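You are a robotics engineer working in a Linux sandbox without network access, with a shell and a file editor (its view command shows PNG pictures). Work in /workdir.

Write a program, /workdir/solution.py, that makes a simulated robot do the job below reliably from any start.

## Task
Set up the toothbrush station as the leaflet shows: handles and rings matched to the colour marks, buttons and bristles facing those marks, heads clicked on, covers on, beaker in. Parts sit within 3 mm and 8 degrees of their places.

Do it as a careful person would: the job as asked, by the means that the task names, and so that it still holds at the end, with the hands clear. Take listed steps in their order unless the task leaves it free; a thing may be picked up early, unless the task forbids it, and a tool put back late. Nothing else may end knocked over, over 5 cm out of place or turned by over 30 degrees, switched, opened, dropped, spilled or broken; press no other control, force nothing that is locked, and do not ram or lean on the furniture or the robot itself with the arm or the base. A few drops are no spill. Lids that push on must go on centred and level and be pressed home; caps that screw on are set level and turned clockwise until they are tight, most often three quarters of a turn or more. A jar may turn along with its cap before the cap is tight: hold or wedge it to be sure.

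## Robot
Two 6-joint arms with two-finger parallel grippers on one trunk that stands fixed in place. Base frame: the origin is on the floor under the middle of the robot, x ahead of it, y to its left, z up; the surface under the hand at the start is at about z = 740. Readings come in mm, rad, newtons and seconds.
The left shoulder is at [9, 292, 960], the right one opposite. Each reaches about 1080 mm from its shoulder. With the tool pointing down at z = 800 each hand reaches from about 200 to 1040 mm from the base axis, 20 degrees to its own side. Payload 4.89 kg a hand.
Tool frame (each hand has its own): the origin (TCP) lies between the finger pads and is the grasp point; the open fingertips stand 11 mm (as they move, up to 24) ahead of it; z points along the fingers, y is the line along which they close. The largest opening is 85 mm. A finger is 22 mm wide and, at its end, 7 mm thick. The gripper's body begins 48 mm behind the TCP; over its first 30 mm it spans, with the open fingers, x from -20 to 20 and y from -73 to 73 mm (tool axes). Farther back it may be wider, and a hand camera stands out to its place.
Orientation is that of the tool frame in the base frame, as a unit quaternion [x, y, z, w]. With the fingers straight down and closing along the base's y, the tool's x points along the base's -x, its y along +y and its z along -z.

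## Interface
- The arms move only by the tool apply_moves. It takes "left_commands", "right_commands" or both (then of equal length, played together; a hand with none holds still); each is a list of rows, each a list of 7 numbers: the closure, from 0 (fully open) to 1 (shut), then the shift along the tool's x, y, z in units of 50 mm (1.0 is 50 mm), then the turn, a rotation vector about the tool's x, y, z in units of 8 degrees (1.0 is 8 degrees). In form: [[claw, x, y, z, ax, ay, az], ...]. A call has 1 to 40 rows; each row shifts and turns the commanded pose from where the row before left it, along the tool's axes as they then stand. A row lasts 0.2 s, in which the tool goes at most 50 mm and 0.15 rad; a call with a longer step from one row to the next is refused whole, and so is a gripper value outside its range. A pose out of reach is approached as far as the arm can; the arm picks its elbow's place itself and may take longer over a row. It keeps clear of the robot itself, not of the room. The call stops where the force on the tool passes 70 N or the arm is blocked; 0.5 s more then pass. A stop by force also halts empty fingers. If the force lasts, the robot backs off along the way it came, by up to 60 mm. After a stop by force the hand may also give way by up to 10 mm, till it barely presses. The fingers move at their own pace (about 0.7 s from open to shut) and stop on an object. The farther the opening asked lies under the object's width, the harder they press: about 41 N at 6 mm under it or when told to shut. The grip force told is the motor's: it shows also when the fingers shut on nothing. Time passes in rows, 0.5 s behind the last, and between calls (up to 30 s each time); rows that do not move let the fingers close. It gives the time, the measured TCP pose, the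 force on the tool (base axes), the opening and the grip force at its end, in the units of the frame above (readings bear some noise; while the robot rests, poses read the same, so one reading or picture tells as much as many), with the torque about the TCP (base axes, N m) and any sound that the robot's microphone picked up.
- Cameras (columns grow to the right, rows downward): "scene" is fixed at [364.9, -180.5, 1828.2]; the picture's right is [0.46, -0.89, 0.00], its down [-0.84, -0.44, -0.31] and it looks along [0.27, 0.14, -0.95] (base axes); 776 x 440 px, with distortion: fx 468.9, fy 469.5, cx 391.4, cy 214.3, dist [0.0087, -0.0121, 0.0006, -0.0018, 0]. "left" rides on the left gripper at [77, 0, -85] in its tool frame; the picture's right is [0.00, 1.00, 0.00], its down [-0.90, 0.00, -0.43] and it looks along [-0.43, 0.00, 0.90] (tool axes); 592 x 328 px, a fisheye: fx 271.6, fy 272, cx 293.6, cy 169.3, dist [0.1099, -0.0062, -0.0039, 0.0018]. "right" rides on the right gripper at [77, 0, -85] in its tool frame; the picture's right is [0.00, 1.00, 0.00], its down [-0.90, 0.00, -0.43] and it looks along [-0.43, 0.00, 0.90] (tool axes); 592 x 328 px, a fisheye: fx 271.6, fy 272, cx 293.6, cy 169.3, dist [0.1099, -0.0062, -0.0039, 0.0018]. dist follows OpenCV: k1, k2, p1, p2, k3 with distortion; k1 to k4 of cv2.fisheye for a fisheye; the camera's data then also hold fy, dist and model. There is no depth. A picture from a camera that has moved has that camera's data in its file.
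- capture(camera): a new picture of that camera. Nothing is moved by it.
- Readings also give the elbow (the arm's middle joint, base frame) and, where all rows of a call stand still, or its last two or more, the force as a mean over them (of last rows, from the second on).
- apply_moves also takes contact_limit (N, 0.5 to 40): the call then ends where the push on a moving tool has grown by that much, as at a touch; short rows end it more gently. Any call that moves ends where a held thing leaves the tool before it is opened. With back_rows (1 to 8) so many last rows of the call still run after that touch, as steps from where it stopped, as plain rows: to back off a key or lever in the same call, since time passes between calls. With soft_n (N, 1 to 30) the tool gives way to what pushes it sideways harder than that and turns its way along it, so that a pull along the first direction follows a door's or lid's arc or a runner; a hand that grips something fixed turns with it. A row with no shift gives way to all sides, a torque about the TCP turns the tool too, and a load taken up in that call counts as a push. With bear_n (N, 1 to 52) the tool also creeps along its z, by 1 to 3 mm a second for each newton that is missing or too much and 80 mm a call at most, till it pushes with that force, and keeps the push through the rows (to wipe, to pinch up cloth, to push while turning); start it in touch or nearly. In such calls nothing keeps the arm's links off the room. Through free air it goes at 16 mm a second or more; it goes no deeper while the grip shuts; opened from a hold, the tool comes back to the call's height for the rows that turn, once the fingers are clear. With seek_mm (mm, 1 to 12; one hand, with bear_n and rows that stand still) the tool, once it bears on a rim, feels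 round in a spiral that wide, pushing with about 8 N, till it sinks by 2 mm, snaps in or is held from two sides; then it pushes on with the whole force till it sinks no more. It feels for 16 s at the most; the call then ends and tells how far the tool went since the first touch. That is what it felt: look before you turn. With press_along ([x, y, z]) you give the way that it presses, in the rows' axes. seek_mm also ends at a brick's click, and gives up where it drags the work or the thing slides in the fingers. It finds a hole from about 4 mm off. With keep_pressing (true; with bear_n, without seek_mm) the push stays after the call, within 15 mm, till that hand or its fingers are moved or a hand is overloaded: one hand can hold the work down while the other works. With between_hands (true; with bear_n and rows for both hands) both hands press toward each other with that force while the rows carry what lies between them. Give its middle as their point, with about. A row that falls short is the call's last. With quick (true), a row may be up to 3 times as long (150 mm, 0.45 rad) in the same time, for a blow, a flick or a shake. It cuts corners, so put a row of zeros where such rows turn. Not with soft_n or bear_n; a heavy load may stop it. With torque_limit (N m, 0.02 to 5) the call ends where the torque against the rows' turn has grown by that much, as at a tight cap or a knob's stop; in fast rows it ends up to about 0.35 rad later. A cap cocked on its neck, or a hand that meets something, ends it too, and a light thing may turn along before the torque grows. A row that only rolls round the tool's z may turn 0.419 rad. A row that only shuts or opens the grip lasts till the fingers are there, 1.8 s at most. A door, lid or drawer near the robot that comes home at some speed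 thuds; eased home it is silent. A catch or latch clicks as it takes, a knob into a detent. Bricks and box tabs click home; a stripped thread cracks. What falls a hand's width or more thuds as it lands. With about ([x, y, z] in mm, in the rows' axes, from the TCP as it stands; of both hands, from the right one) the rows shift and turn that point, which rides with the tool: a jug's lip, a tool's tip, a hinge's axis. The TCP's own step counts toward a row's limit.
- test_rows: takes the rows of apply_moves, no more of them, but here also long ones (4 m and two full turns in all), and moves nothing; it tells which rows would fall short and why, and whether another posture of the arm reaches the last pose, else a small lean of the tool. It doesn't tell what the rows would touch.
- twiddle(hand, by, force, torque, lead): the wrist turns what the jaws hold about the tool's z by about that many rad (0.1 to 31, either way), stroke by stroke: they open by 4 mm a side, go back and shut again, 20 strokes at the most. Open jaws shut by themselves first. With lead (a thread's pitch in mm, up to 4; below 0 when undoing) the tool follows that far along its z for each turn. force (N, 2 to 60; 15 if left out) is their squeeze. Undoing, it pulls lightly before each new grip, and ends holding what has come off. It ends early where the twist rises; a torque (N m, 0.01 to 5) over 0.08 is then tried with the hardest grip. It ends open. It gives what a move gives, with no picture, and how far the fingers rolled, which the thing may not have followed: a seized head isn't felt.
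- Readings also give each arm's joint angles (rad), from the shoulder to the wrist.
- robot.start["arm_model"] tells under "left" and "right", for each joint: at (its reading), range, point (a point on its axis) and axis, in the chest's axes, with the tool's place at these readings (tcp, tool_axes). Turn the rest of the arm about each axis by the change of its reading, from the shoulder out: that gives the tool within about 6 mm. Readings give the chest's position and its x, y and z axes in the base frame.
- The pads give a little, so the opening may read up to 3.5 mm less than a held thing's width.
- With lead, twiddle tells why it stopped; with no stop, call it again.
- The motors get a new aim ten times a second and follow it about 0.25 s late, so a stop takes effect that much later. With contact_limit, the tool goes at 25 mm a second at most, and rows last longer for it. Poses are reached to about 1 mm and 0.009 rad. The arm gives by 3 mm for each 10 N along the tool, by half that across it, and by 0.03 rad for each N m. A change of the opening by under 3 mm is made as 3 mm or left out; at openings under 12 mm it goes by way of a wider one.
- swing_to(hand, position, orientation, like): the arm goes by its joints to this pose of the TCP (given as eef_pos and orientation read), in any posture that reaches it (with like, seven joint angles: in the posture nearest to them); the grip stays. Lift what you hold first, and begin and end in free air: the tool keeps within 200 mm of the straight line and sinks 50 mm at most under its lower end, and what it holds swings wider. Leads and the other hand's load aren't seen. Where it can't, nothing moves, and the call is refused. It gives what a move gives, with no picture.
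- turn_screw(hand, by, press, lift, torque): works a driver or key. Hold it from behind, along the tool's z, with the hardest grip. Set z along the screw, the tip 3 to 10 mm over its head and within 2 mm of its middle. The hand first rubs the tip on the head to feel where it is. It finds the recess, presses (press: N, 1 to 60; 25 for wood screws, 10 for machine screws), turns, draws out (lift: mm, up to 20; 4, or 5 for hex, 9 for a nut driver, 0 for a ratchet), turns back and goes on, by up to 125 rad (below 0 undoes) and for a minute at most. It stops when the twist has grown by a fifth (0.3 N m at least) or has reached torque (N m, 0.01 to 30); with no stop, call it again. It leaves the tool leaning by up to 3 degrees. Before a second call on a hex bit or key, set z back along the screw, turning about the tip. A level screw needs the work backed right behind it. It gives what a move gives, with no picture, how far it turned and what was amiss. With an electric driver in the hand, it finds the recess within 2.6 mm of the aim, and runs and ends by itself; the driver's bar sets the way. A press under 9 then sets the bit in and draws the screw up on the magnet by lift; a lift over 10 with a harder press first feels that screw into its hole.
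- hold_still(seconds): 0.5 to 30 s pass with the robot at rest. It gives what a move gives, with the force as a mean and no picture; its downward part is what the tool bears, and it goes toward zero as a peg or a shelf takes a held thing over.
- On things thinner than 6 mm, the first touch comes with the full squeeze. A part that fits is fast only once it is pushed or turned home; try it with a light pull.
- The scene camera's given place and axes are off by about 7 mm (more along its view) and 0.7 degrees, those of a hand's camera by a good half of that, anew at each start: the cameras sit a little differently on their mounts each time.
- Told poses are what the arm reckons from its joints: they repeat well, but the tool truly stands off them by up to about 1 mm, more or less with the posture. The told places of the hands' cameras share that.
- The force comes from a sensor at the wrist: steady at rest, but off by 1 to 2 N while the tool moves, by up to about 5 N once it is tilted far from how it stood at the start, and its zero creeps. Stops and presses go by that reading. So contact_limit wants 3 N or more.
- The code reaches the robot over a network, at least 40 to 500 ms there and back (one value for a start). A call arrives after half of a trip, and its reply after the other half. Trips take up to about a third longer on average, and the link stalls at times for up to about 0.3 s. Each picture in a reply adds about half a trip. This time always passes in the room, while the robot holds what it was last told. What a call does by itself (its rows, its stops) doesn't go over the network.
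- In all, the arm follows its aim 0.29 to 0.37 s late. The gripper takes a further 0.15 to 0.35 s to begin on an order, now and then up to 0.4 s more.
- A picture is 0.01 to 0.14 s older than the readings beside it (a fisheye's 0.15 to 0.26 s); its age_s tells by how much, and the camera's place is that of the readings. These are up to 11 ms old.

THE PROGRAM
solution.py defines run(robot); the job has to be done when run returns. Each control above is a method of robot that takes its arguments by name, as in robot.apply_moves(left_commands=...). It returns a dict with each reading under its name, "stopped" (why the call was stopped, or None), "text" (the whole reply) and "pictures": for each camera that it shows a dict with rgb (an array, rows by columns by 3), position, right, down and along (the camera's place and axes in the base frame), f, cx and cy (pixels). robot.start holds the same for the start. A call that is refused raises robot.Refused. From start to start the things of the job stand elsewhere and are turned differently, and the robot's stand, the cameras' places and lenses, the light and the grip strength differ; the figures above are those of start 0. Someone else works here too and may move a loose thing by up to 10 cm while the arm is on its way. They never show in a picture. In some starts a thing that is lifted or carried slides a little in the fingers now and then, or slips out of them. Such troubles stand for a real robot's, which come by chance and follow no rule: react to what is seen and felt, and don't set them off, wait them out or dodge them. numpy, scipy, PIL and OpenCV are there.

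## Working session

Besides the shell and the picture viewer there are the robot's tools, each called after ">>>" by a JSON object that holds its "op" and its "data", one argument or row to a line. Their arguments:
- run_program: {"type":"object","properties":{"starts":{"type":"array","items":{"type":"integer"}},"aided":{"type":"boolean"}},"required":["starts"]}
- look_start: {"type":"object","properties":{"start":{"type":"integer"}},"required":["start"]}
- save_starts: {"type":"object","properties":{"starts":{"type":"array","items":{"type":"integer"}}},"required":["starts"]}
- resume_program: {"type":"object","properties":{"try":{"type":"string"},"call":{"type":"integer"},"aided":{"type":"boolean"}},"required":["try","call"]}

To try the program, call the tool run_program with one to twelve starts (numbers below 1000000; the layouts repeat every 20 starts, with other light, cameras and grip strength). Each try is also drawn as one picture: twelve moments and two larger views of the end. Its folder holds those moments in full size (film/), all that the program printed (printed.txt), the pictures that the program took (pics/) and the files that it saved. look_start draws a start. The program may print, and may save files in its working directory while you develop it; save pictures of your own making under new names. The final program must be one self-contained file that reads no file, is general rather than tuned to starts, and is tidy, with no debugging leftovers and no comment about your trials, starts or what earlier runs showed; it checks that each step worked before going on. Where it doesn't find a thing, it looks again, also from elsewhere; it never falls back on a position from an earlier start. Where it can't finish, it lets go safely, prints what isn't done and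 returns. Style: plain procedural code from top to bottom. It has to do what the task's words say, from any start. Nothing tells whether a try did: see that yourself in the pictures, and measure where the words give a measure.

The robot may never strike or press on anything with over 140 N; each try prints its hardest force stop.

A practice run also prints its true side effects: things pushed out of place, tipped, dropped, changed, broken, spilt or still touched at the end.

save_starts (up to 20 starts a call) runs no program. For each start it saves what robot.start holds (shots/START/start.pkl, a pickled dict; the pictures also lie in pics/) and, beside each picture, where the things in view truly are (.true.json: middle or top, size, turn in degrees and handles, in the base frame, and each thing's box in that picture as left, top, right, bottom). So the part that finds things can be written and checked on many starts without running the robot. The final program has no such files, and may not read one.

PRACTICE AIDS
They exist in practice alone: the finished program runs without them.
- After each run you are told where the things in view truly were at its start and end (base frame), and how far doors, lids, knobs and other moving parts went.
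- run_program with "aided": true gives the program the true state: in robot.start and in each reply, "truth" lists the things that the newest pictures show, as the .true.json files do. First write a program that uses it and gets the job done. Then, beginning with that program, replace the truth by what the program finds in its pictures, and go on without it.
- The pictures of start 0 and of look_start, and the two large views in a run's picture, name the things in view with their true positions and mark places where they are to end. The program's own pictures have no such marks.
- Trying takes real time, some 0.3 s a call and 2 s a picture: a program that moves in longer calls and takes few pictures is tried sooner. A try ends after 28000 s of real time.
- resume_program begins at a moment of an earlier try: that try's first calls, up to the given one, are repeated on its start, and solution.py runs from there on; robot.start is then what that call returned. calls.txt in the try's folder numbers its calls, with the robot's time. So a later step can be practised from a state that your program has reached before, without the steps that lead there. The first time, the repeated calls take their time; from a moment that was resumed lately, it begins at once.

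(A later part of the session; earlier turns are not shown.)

```bash
cd /workdir && ls && ls dev tmp | head -150 && wc -l solution.py dev/p*.py
```

```text
dev
pics
runs
shots
solution.py
start0
tmp
dev:
build.py
cal20.pkl
cal20b.pkl
cal_start0.pkl
dbg0.py
dbg1.py
geo.py
lib0.py
lib1.py
mont.py
off.py
p1_motion.py
p2_camera.py
p3_shapes.py
p4_find.py
p5_plan.py
p6_look.py
p7_work.py
t_drop.py
t_head.py
t_key.py
t_reach.py
t_resume.py
t_slide.py
t_slip.py
t_slip2.py

tmp:
a.py
a1.py
a2.py
a3.py
a4.py
a5.py
a6.py
a7.py
a8.py
b1.py
b2.py
b3.py
b4.py
b5.py
brief.py
built.py
c3.py
c4.py
c5.py
c6.py
c7.py
c8.py
c9.py
cal.py
cal0.pkl
crop.py
crop2.py
d1.py
d2.py
d3.py
dev_before_burnt
dev_before_lying
dev_before_memory
dev_before_push
dev_before_tidy
ds.py
e1.py
e2.py
e3.py
e4.py
e5.py
e5_0.txt
e5_1.txt
e6.py
e7.py
e8.py
e9.py
ends.py
err62_new.pkl
err62_old.pkl
err63_new.pkl
err63_old.pkl
f1.py
f2.py
f3.py
g1.py
g2.py
g3.py
g4.py
g5.py
g6.py
g7.py
g8.py
g9.py
h1.py
h2.py
h3.py
heads.pkl
held.pkl
ims0.pkl
ims1.pkl
inhand.py
k47.py
lint.py
m.png
m2.png
m40.png
m43.png
memwatch.sh
mount42.pkl
moved.py
o.txt
o0
o1
ov0.png
ov1.png
ov2.png
ov3.png
overview.py
r62_new.txt
r62_old.txt
r63_new.txt
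r63_old.txt
replay.py
runpics.py
sec.sh
show.py
solution_031.py
solution_033.py
state87.pkl
story.py
sum.py
surveys.pkl
t0.py
t1.py
t2.py
things0.pkl
things1.pkl
things10.pkl
things11.pkl
things12.pkl
things13.pkl
things14.pkl
things15.pkl
things16.pkl
things17.pkl
things18.pkl
things19.pkl
things2.pkl
things3.pkl
things4.pkl
  1674 solution.py
   196 dev/p1_motion.py
    94 dev/p2_camera.py
   244 dev/p3_shapes.py
   244 dev/p4_find.py
   245 dev/p5_plan.py
   250 dev/p6_look.py
   401 dev/p7_work.py
  3348 total
```

```bash
cd /workdir && cat dev/p1_motion.py dev/p2_camera.py dev/p3_shapes.py
```

```text
"""Sets up the toothbrush station with the two hand cameras.

The hands survey the table and calibrate their cameras on the base. Then, kind by kind in the leaflet's order, each part
is looked at closely, gripped, carried to its place, felt into its fit, let go and inspected. What slipped, fell or was
moved is found again, stood up if it lies, and put in place anew. Lengths are in mm and angles in degrees; a pose is a
pair of a place and a matrix of axes.
"""
import itertools

import cv2
import numpy as np
from scipy import ndimage
from scipy.optimize import linear_sum_assignment
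from scipy.spatial.transform import Rotation

TABLE = 740.0
TRAVEL_HEIGHT = 1065.0
LOOK_HEIGHT = 1015.0
UP = np.array([0.0, 0.0, 1.0])
FINGERS_DOWN = np.diag([-1.0, 1.0, -1.0])
SIDE = {"left": 1, "right": -1}
OTHER = {"left": "right", "right": "left"}
CAMERA_AT = np.array([77.0, 0.0, -85.0])
CAMERA_AXES = Rotation.from_euler("YZ", [-25.5, 90], degrees=True).as_matrix()

state = {}


# ---------------------------------------------------------------- geometry

def unit(v):
    return v / (np.linalg.norm(v, axis=-1, keepdims=True) + 1e-12)


def wrap(degrees):
    return (degrees + 180) % 360 - 180


def turn(rotation_vector):
    """The matrix of a rotation vector in degrees."""
    return Rotation.from_rotvec(rotation_vector, degrees=True).as_matrix()


def turn_of(matrix):
    return Rotation.from_matrix(matrix).as_rotvec(degrees=True)


def yaw_of(matrix):
    return np.degrees(np.arctan2(-matrix[0, 1], matrix[1, 1]))


def tilt_of(matrix):
    return np.degrees(np.arccos(min(1.0, abs(matrix[2, 2]))))


def pointing_down(yaw, pitch=0.0):
    """Tool axes: the camera looks along the heading yaw, the fingers lean that way by pitch."""
    return turn([0, 0, yaw]) @ turn([0, -pitch, 0]) @ FINGERS_DOWN


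def at_height(place, z):
    return np.array([place[0], place[1], z], float)


# ---------------------------------------------------------------- the arms

def tool_pose(hand):
    reading = state["reading"]
    return np.array(reading[hand + "_eef_pos"], float), Rotation.from_quat(reading[hand + "_orientation"]).as_matrix()


def posture(hand, place, axes):
    """For a tool pose: the arm's heading, its stretch (817 mm at most) and its wrist roll (175 degrees at most)."""
    wrist = place - 242 * axes[:, 2] - state["shoulder"][hand]
    heading = np.arctan2(wrist[1], wrist[0]) + SIDE[hand] * np.arcsin(min(1.0, 133.3 / np.hypot(*wrist[:2])))
    across = np.array([-np.sin(heading), np.cos(heading), 0.0])
    link = unit(np.cross(axes[:, 2], across))
    bend = wrist - 99.7 * link
    stretch = np.linalg.norm(bend - across * (bend @ across))
    return np.degrees(heading), stretch, np.degrees(np.arctan2(link @ -axes[:, 1], link @ -axes[:, 0]))


def arm_points(hand, place, axes):
    """For a tool pose: points along the middle of the arm, from the wrist back to the elbow."""
    heading, stretch, _ = posture(hand, place, axes)
    across, shoulder = turn([0, 0, heading])[:, 1], state["shoulder"][hand]
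    wrist = place - 242 * axes[:, 2]
    bend = wrist - 99.7 * unit(np.cross(axes[:, 2], across))
    forearm_end = bend + SIDE[hand] * 133.3 * across
    raised = np.degrees(np.arccos(min(1.0, (425 ** 2 + stretch ** 2 - 392 ** 2) / (2 * 425 * stretch))))
    elbow = shoulder + 425 * turn(-raised * across) @ unit(forearm_end - shoulder)
    return np.vstack([wrist, bend, (bend + forearm_end) / 2, np.linspace(forearm_end, elbow, 8)])


def in_reach(hand, place, axes):
    """Whether the arm takes the tool pose without being stretched or folded fully, and clear of the other arm."""
    _, stretch, roll = posture(hand, place, axes)
    from_other = place - 242 * axes[:, 2] - state["shoulder"][OTHER[hand]]
    return 220 <= stretch <= 808 and abs(roll) <= 166 and np.hypot(*from_other[:2]) > 315


def leaned(hand, place, axes):
    """The tool axes, leaned outward as far as it takes to reach the place."""
    for _ in range(120):
        heading, stretch, _ = posture(hand, place, axes)
        if stretch <= 810:
            break
        axes = turn(turn([0, 0, heading]) @ [0, -0.3, 0]) @ axes
    return axes


def lean_and_yaw(hand, place, axes):
    """Splits the tool axes into a lean and a yaw that is unwound as the wrist is."""
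    back = -axes[:, 2]
    lean = unit(np.cross(UP, back)) * np.degrees(np.arccos(np.clip(back[2], -1, 1)))
    heading, _, roll = posture(hand, place, axes)
    return lean, heading + roll + wrap(yaw_of(turn(-lean) @ axes) - heading - roll)


def path(hand, start, goals, step):
    """Poses from the start through the goals, one for each row."""
    poses = []
    for goal in goals:
        (lean0, yaw0), (lean1, yaw1) = lean_and_yaw(hand, *start), lean_and_yaw(hand, *goal)
        swing = np.hypot(np.linalg.norm(lean1 - lean0), yaw1 - yaw0)
        count = int(max(1, np.ceil(np.linalg.norm(goal[0] - start[0]) / step), np.ceil(swing / 7.5)))
        for share in np.arange(1, count + 1) / count:
            place = start[0] + share * (goal[0] - start[0])
            axes = turn(lean0 + share * (lean1 - lean0)) @ pointing_down(yaw0 + share * (yaw1 - yaw0))
            poses.append((place, leaned(hand, place, axes)))
        start = goal
    return poses


def closure(hand):
    return float(np.clip(1 - state["opening"][hand] / 85, 0, 1))


def play(robot, hand, rows, **options):
    """Plays the rows; returns why they were stopped, if they were."""
    for first in range(0, len(rows), 40):
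        state["reading"] = robot.apply_moves(**{hand + "_commands": rows[first:first + 40]}, **options)
        state["snapped"] |= "snap" in str(state["reading"].get("heard"))
        if state["reading"]["stopped"]:
            break
    return state["reading"]["stopped"]


def move(robot, hand, *goals, step=45.0, rest=3, **options):
    """Moves the tool through the goals (place, axes) and lets it rest; returns why it fell short, if it did."""
    place, axes = tool_pose(hand)
    rows = []
    for next_place, next_axes in path(hand, (place, axes), goals, step):
        swing = turn_of(axes.T @ next_axes)
        count = int(np.linalg.norm(swing) // 8.4) + 1
        for _ in range(count):
            shift = axes.T @ (next_place - place)
            rows.append([closure(hand), *(shift / 50 / count).tolist(), *(swing / 8 / count).tolist()])
            axes = axes @ turn(swing / count)
        place = next_place
    stopped = play(robot, hand, rows + [[closure(hand), 0, 0, 0, 0, 0, 0]] * rest, **options)
    return stopped or ("out of reach" if np.linalg.norm(tool_pose(hand)[0] - place) > 8 else None)


def set_fingers(robot, hand, opening):
    state["opening"][hand] = opening
    play(robot, hand, [[closure(hand), 0, 0, 0, 0, 0, 0]])
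    return state["reading"][hand + "_gripper_width"]


def finger_reach(opening):
    """How far the fingertips stand ahead of the TCP."""
    return np.sqrt(57.15 ** 2 - (opening / 2 - 5.4) ** 2) - 32.4


def viewing_pose(hand, target, height, yaw, pitch):
    """The tool pose at this height from which the camera looks at the target, leaned outward if the arm needs that."""
    outward = turn([0, 0, posture(hand, target, FINGERS_DOWN)[0]]) @ [0, -1, 0]
    for lean in range(0, 28, 3):
        axes = turn(outward * lean) @ pointing_down(yaw, pitch)
        line, camera = axes @ CAMERA_AXES[:, 2], axes @ CAMERA_AT
        place = target + line * (height + camera[2] - target[2]) / line[2] - camera
        place = np.clip(place, [340, -600, 0], [940, 650, height])
        if posture(hand, place, axes)[1] <= 810:
            break
    return place, axes


def start_up(robot):
    chest = np.array(robot.start["chest position"])
    state.update(reading=robot.start, opening={hand: 85.0 for hand in SIDE},
                 shoulder={hand: chest + robot.start["arm_model"][hand]["point"][0] for hand in SIDE},
                 mount={hand: np.zeros(6) for hand in SIDE}, gains={hand: np.ones(3) for hand in SIDE},
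                 parked=set(), things=[], marks=[], holding=None, snapped=False)
    for hand in SIDE:
        balance_colours(make_view(hand, robot.start["pictures"][hand], tool_pose(hand), 85.0))


# ---------------------------------------------------------------- pictures

def look(robot, hand):
    """A view: a picture of the hand's camera with all that is needed to measure in it."""
    picture = robot.capture(camera=hand)["pictures"][hand]
    return make_view(hand, picture, tool_pose(hand), state["reading"][hand + "_gripper_width"])


def make_view(hand, picture, tool, opening):
    rgb = np.float32(picture["rgb"])
    rgb += np.minimum(rgb, 1.7 * (255 - rgb)) * np.float32(state["gains"][hand] - 1)
    view = {"hand": hand, "tool": tool, "opening": opening, "rgb": rgb, "maps": paint_maps(rgb),
            "dist": np.array(picture["dist"], float), "focal": np.array([picture["f"], picture["fy"]]),
            "middle": np.array([picture["cx"], picture["cy"]])}
    return mounted(view)


def balance_colours(view):
    """Notes the gains that give the table its usual blue in this camera, judging by where it does not glare."""
    grid = grid_over((350.0, 850.0, -450.0, 500.0), 8.0)
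    pixels = project(view, np.dstack([grid, np.full(grid.shape[:2], TABLE)]))
    colours = sample(view["rgb"], pixels)[sample(view["free"], pixels) > 0.99] + 1
    matt = colours[np.argsort(colours.sum(axis=1))[len(colours) // 10:len(colours) // 2]]
    state["gains"][view["hand"]] = np.clip([0.79, 1.0, 1.2] / np.median(matt / matt[:, 1:2], axis=0), 0.8, 1.25)


def shifted(view, mount):
    """The view with its camera shifted (mm) and turned (degrees) from its nominal place on the tool."""
    place, axes = joined(view["tool"], (CAMERA_AT, CAMERA_AXES))
    return dict(view, place=place + axes @ mount[:3], axes=axes @ turn(mount[3:]))


def mounted(view):
    """The view with the measured mount of its camera, and with a mask of what the fingers leave free."""
    view = shifted(view, state["mount"][view["hand"]])
    free = np.ones(view["rgb"].shape[:2], np.uint8)
    place, axes = view["tool"]
    for points in finger_blocks(view["opening"]):
        cv2.fillConvexPoly(free, cv2.convexHull(project(view, place + points @ axes.T).round().astype(np.int32)), 0)
    return dict(view, free=cv2.erode(free, np.ones((3, 3), np.uint8)).astype(np.float32))


def finger_blocks(opening):
    """The corners of convex blocks that make up both fingers, in the tool frame."""
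    y, z = opening / 2, finger_reach(opening)
    blocks = [(11, [(y, z), (y + 7.5, z), (y + 12, z - 14), (y + 22, z - 40), (y, z - 40)]),
              (19.5, [(y + 1, z - 42), (y + 5, z - 37), (y + 12, z - 37), (y + 28, z - 42), (y + 34, z - 52),
                      (62, -48), (62, -75), (6, -75)])]
    return [np.array([(x, side * b, c) for x in (-half, half) for b, c in corners])
            for half, corners in blocks for side in (-1, 1)]


def project(view, points):
    """Pixels of points in the base frame, through the fisheye."""
    q = (points - view["place"]) @ view["axes"]
    radius = np.hypot(q[..., 0], q[..., 1]) + 1e-9
    angle = np.arctan2(radius, q[..., 2])
    bent = angle * np.polyval([*view["dist"][::-1], 1], angle ** 2)
    return q[..., :2] * (bent / radius)[..., None] * view["focal"] + view["middle"]


def sample(image, pixels):
    """The image's values at the pixels; 0 outside it."""
    flat = pixels.reshape(-1, 2).astype(np.float32)
    rows = np.resize(flat, (len(flat) // 1000 + 1, 1000, 2))
    values = cv2.remap(image, rows, None, cv2.INTER_LINEAR)
    return values.reshape(-1, *image.shape[2:])[:len(flat)].reshape(*pixels.shape[:-1], *image.shape[2:])


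# Each paint's hue, the spread of its hue and the saturation that it has at least.
PAINTS = {"green": (135, 32, 0.2), "orange": (21, 22, 0.42), "purple": (268, 32, 0.2), "pink": (338, 28, 0.12),
          "teal": (182, 17, 0.45), "table": (211, 19, 0.14), "wood": (33, 20, 0.2)}
COLOURS = ("green", "orange", "purple", "pink")
UNPAINTED = ("any", "clear", "shaded")


def paint_maps(rgb):
    """For each paint: how well each pixel matches it, from 0 to 255."""
    hue, saturation, value = cv2.split(cv2.cvtColor(cv2.GaussianBlur(rgb, (0, 0), 0.6) / 255, cv2.COLOR_RGB2HSV))
    maps = {"white": rgb.min(axis=2) / 255, "dark": 1 - value, "burnt": np.clip((rgb[..., 0] - 240) / 12, 0, 1)}
    hue *= 1 - 0.55 * maps["burnt"] * (hue < 70)  # Overexposure turns orange into yellow.
    for name, (middle, spread, least) in PAINTS.items():
        maps[name] = (np.clip(2.5 * (1 - abs(wrap(hue - middle)) / spread), 0, 1)
                      * np.clip(0.5 + (saturation - least) / min(0.16, 0.8 * least), 0, 1)
                      * np.clip(value * 25 - 0.8, 0, 1))
    maps["coloured"] = np.max([maps[name] for name in COLOURS], axis=0)
    return {name: cv2.convertScaleAbs(match, alpha=255) for name, match in maps.items()}


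def paint_at(view, paint, pixels):
    """How well the view matches the paint at the pixels, from 0 to 1."""
    return sample(view["maps"][paint], pixels) / np.float32(255)


# ---------------------------------------------------------------- shapes
# A solid is a list of convex pieces (paint, points); later pieces hide earlier ones. Its origin is the middle of
# its foot, and its front (button, bristles, colour marks) faces -y.

SOCKETS = (-115.0, -60.0, -5.0, 50.0)
SOCKET_PLAY = 9.5
SEAT = 110.0
BASE_TOP = 34.0
PEGS = (-82.5, -27.5, 27.5, 82.5)
RACK_TOP = 8.0


def rim(z, a, b=None, power=2.0, x=0.0, y=0.0):
    """Points on a level ellipse, or on a rounded box if the power is higher."""
    angles = np.linspace(0, 2 * np.pi, 48, endpoint=False)
    flat = np.c_[np.cos(angles), np.sin(angles)]
    flat = np.sign(flat) * abs(flat) ** (2 / power) * [a, b or a] + [x, y]
    return np.c_[flat, np.full(len(flat), z)]


def box(xs, ys, zs):
    return np.array([(x, y, z) for x in xs for y in ys for z in zs], float)


def cone(*levels):
    return np.vstack([rim(z, radius) for z, radius in levels])


def disc(z, radius, *ys):
    """An upright disc that faces the front."""
    return np.vstack([rim(y, radius, y=z)[:, [0, 2, 1]] for y in ys])


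def base_solid(marks):
    return ([("white", box((-150, 150), (-45, 45), (2, BASE_TOP))), ("dark", rim(BASE_TOP, 26.3, x=SEAT))]
            + [("dark", box((x - 16.2, x + 16.2), (-14.2, 14.2), [BASE_TOP])) for x in SOCKETS]
            + [(colour, box((x - 16.3, x + 16.3), (-38.3, -23.5), [BASE_TOP])) for colour, x in zip(marks, SOCKETS)])


def handle_solid(colour):
    return [(colour, np.vstack([rim(z, 15.3, 13.5, 3.3) for z in (0.5, 117.5)])),
            ("white", cone((118, 6.6), (127.5, 6.6))), ("any", cone((127.5, 2), (148.5, 2)))]


def ring_solid(colour):
    return [(colour, cone((0.5, 10.9), (8.5, 10.9))), ("any", rim(8.3, 7.4))]


HEAD = [("white", cone((0.5, 6.55), (25.2, 6.55), (42, 3.65))), ("white", cone((42, 3.65), (58, 3.3))),
        ("white", disc(64.2, 5.1, -8.3, -2)), ("white", np.vstack([disc(64.2, 6.6, -2, 1.2), disc(64.2, 5.6, 3)]))]
COVER = [("clear", cone((0, 12.9), (79, 12.9))), ("white", cone((78.6, 13.25), (83.1, 13.25), (85.3, 11.7))),
         ("any", rim(85.3, 11.7))]
BEAKER = [("teal", cone((0.8, 25.1), (82, 29.1))), ("any", rim(82, 27.2))]
RACK = [("white", box((-104.7, 104.7), (-27, 27), (5, RACK_TOP)))]


def solid_of(kind, colour):
    return {"handle": handle_solid(colour), "ring": ring_solid(colour),
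            "head": HEAD, "cover": COVER, "beaker": BEAKER}[kind]


def in_any_light(solid):
    """The solid as it may show from close by: white in the gripper's shadow, light colours burnt out."""
    looks = {"white": "shaded", "pink": "pink or burnt", "orange": "orange or burnt"}
    return [(looks.get(paint, paint), points) for paint, points in solid]


def points_of(solid):
    return np.vstack([points for _, points in solid])


def length_of(solid):
    return points_of(solid)[:, 2].max()


def middle_of(solid, pose):
    return placed(pose, UP * length_of(solid) / 2)


def placed(pose, points):
    return pose[0] + np.asarray(points, float) @ pose[1].T


def relative(frame, pose):
    return (pose[0] - frame[0]) @ frame[1], frame[1].T @ pose[1]


def joined(frame, pose):
    return placed(frame, pose[0]), frame[1] @ pose[1]


def inverse(pose):
    return relative(pose, (np.zeros(3), np.eye(3)))


def upright(place, yaw=0.0, z=TABLE):
    return at_height(place, z), turn([0, 0, yaw])


def laid(frame, solid, roll=0.0):
    """The pose of a solid that lies with its middle at the frame's origin and its top toward the frame's x."""
    return joined(frame, (np.array([-length_of(solid) / 2, 0, 0]), turn([0, 90, 0]) @ turn([0, 0, roll])))


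def is_lying(pose):
    return tilt_of(pose[1]) > 30


def heading_of(pose):
    """The way in which the top of a lying solid points."""
    return np.degrees(np.arctan2(pose[1][1, 2], pose[1][0, 2]))


def nudged(pose, frame, change):
    """The pose, shifted (mm) and turned (degrees) along and about the axes of the frame."""
    swing = turn(frame[1] @ change[3:6])
    return placed(frame, change[:3]) + swing @ (pose[0] - frame[0]), swing @ pose[1]


# ---------------------------------------------------------------- fitting solids to pictures

def silhouette(view, solid, pose):
    """For each piece: its paint, points of its visible outline, their pixels and the outward directions there."""
    hulls = []
    for paint, points in solid:
        seen = (placed(pose, points) - view["place"]) @ view["axes"]
        if seen[:, 2].min() < 10:
            return []
        if np.ptp(points[:, 2]) == 0 and (view["place"] - placed(pose, points[0])) @ pose[1][:, 2] < 0:
            continue
        flat = (seen[:, :2] / seen[:, 2:] * view["focal"]).astype(np.float32)
        corners = cv2.convexHull(flat, returnPoints=False).ravel()
        corners = np.append(corners, corners[0])
        hulls.append((paint, points[corners], flat[corners]))
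    outlines = []
    for index, (paint, points, flat) in enumerate(hulls):
        arc = np.r_[0, np.cumsum(np.linalg.norm(np.diff(flat, axis=0), axis=1))]
        stations = np.arange(1.0, arc[-1], max(2.0, arc[-1] / 160))
        here, ahead = (np.stack([np.interp(at, arc, column) for column in points.T], 1)
                       for at in (stations, stations + 0.1))
        seen = (placed(pose, here) - view["place"]) @ view["axes"]
        keep = np.ones(len(here), bool)
        for other, (other_paint, _, corners) in enumerate(hulls):
            if other > index or (other < index and other_paint == paint):
                sides = unit(np.diff(corners, axis=0))[:, ::-1] * [1, -1]
                outside = (seen[:, :2] / seen[:, 2:] * view["focal"]) @ sides.T - np.sum(sides * corners[:-1], axis=1)
                keep &= outside.max(axis=1) > 1
        pixels = project(view, placed(pose, here[keep]))
        normals = unit(project(view, placed(pose, ahead[keep])) - pixels)[:, ::-1] * [1, -1]
        if len(pixels):
            outlines.append((paint, here[keep], pixels, normals))
    return outlines


def edge_profiles(view, paint, pixels, normals, reach):
    """Along each normal: the steps taken, the picture's slope, and how much each step looks like the paint's edge."""
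    steps = np.arange(-np.ceil(reach) - 4, np.ceil(reach) + 4.1, 0.5)
    line = pixels[:, None] + steps[:, None] * normals[:, None]
    rgb = sample(view["rgb"], line)
    slope = np.sqrt((rgb[:, 5:-3] - rgb[:, 3:-5]) ** 2 @ [0.4, 0.45, 0.15])
    strength = slope / (slope + 4 + 0.03 * rgb[:, 4:-4].max(axis=2))
    if paint not in UNPAINTED:
        match = np.array([paint_at(view, name, line) for name in paint.split(" or ")])
        drop = (match[..., :-8] - match[..., 8:]).max(axis=0)
        strength *= np.clip(drop * (14 if paint in ("white", "dark") else 2), 0, 1)
    free = sample(view["free"], line[:, 4:-4]) > 0.99
    return steps[4:-4], slope, strength * free, free[:, len(free.T) // 2]


def find_edges(view, solid, pose, reach):
    """Points of the solid's outline, the edges found within reach (mm) of them, their normals and their weights."""
    found = [(np.zeros((0, 3)), np.zeros((0, 2)), np.zeros((0, 2)), np.zeros(0))]
    for paint, points, pixels, normals in silhouette(view, solid, pose):
        span = max(1.5, reach * view["focal"][0] / np.linalg.norm(placed(pose, points.mean(axis=0)) - view["place"]))
        steps, slope, strength, free = edge_profiles(view, paint, pixels, normals, span)
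        is_peak = (slope >= np.roll(slope, 1, axis=1)) & (slope >= np.roll(slope, -1, axis=1))
        is_peak &= abs(steps) <= span + 1
        merit = strength * is_peak * np.exp(-0.5 * (steps / span) ** 2)
        rows, best = np.arange(len(points)), merit.argmax(axis=1)
        share = np.clip(slope - 0.55 * slope[rows, best, None], 0, None) * (abs(steps - steps[best, None]) <= 1.5)
        offset = share @ steps / (share.sum(axis=1) + 1e-9)
        weight = (strength * is_peak)[rows, best] * (merit[rows, best] > 0.1)
        found.append((points[free], (pixels + offset[:, None] * normals)[free], normals[free], weight[free]))
    return [np.concatenate(column) for column in zip(*found)]


def misses(view, pose, edges):
    points, pixels, normals, _ = edges
    return np.sum((project(view, placed(pose, points)) - pixels) * normals, axis=1)


def without(view, solid, pose):
    """The view with the solid masked out."""
    free = view["free"].copy()
    for _, points in solid:
        cv2.fillConvexPoly(free, cv2.convexHull(project(view, placed(pose, points)).round().astype(np.int32)), 0)
    return dict(view, free=np.minimum(view["free"], cv2.erode(free, np.ones((5, 5), np.uint8))))


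def agreement(views, solid, pose, reach=0.7):
    """The share of the solid's outline that lies on edges of the pictures."""
    shares = [np.zeros(10)]
    for view in views:
        edges = find_edges(view, solid, pose, reach)
        span = max(1.0, reach * view["focal"][0] / np.linalg.norm(pose[0] - view["place"]))
        shares.append(edges[3] * np.exp(-0.5 * (misses(view, pose, edges) / span) ** 2))
    return np.concatenate(shares).mean()


def settle(sightings_of, slack, reaches):
    """The values for which solids lie best on their edges; slack tells how large each is expected to be.

    sightings_of gives a list of (view, solid, pose) for the values. Edges are sought within each reach in turn.
    """
    slack = np.array(slack, float)
    loose = np.flatnonzero(slack)
    values = np.zeros(len(slack))

    def errors(tried):
        return np.concatenate([misses(view, pose, found) for (view, _, pose), found in zip(sightings_of(tried), edges)])

    for reach in reaches:
        edges = [find_edges(*sighting, reach) for sighting in sightings_of(values)]
        weights = np.concatenate([found[3] for found in edges])
        error = errors(values)
        slopes = np.stack([(errors(values + 0.01 * np.eye(len(slack))[k]) - error) / 0.01 for k in loose], axis=1)
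        step = np.zeros(len(loose))
        for width in (2.0, 1.0, 0.6, 0.5, 0.5):
            trust = weights / (1 + ((error + slopes @ step) / (width * max(1.0, reach))) ** 2)
            normal = slopes.T @ (slopes * trust[:, None]) + np.diag(slack[loose] ** -2)
            step = -np.linalg.solve(normal, slopes.T @ (trust * error) + values[loose] / slack[loose] ** 2)
        values[loose] += step
    return values


def fit(views, solid, pose, slack, reaches=(4, 2, 1, 0.7), frame=None):
    """The pose in which the solid lies on its edges in the views; slack is meant along and about the frame's axes."""
    def sightings_of(change):
        moved = nudged(pose, frame or pose, change)
        return [(view, solid, moved) for view in views]

    return nudged(pose, frame or pose, settle(sightings_of, slack, reaches))
```

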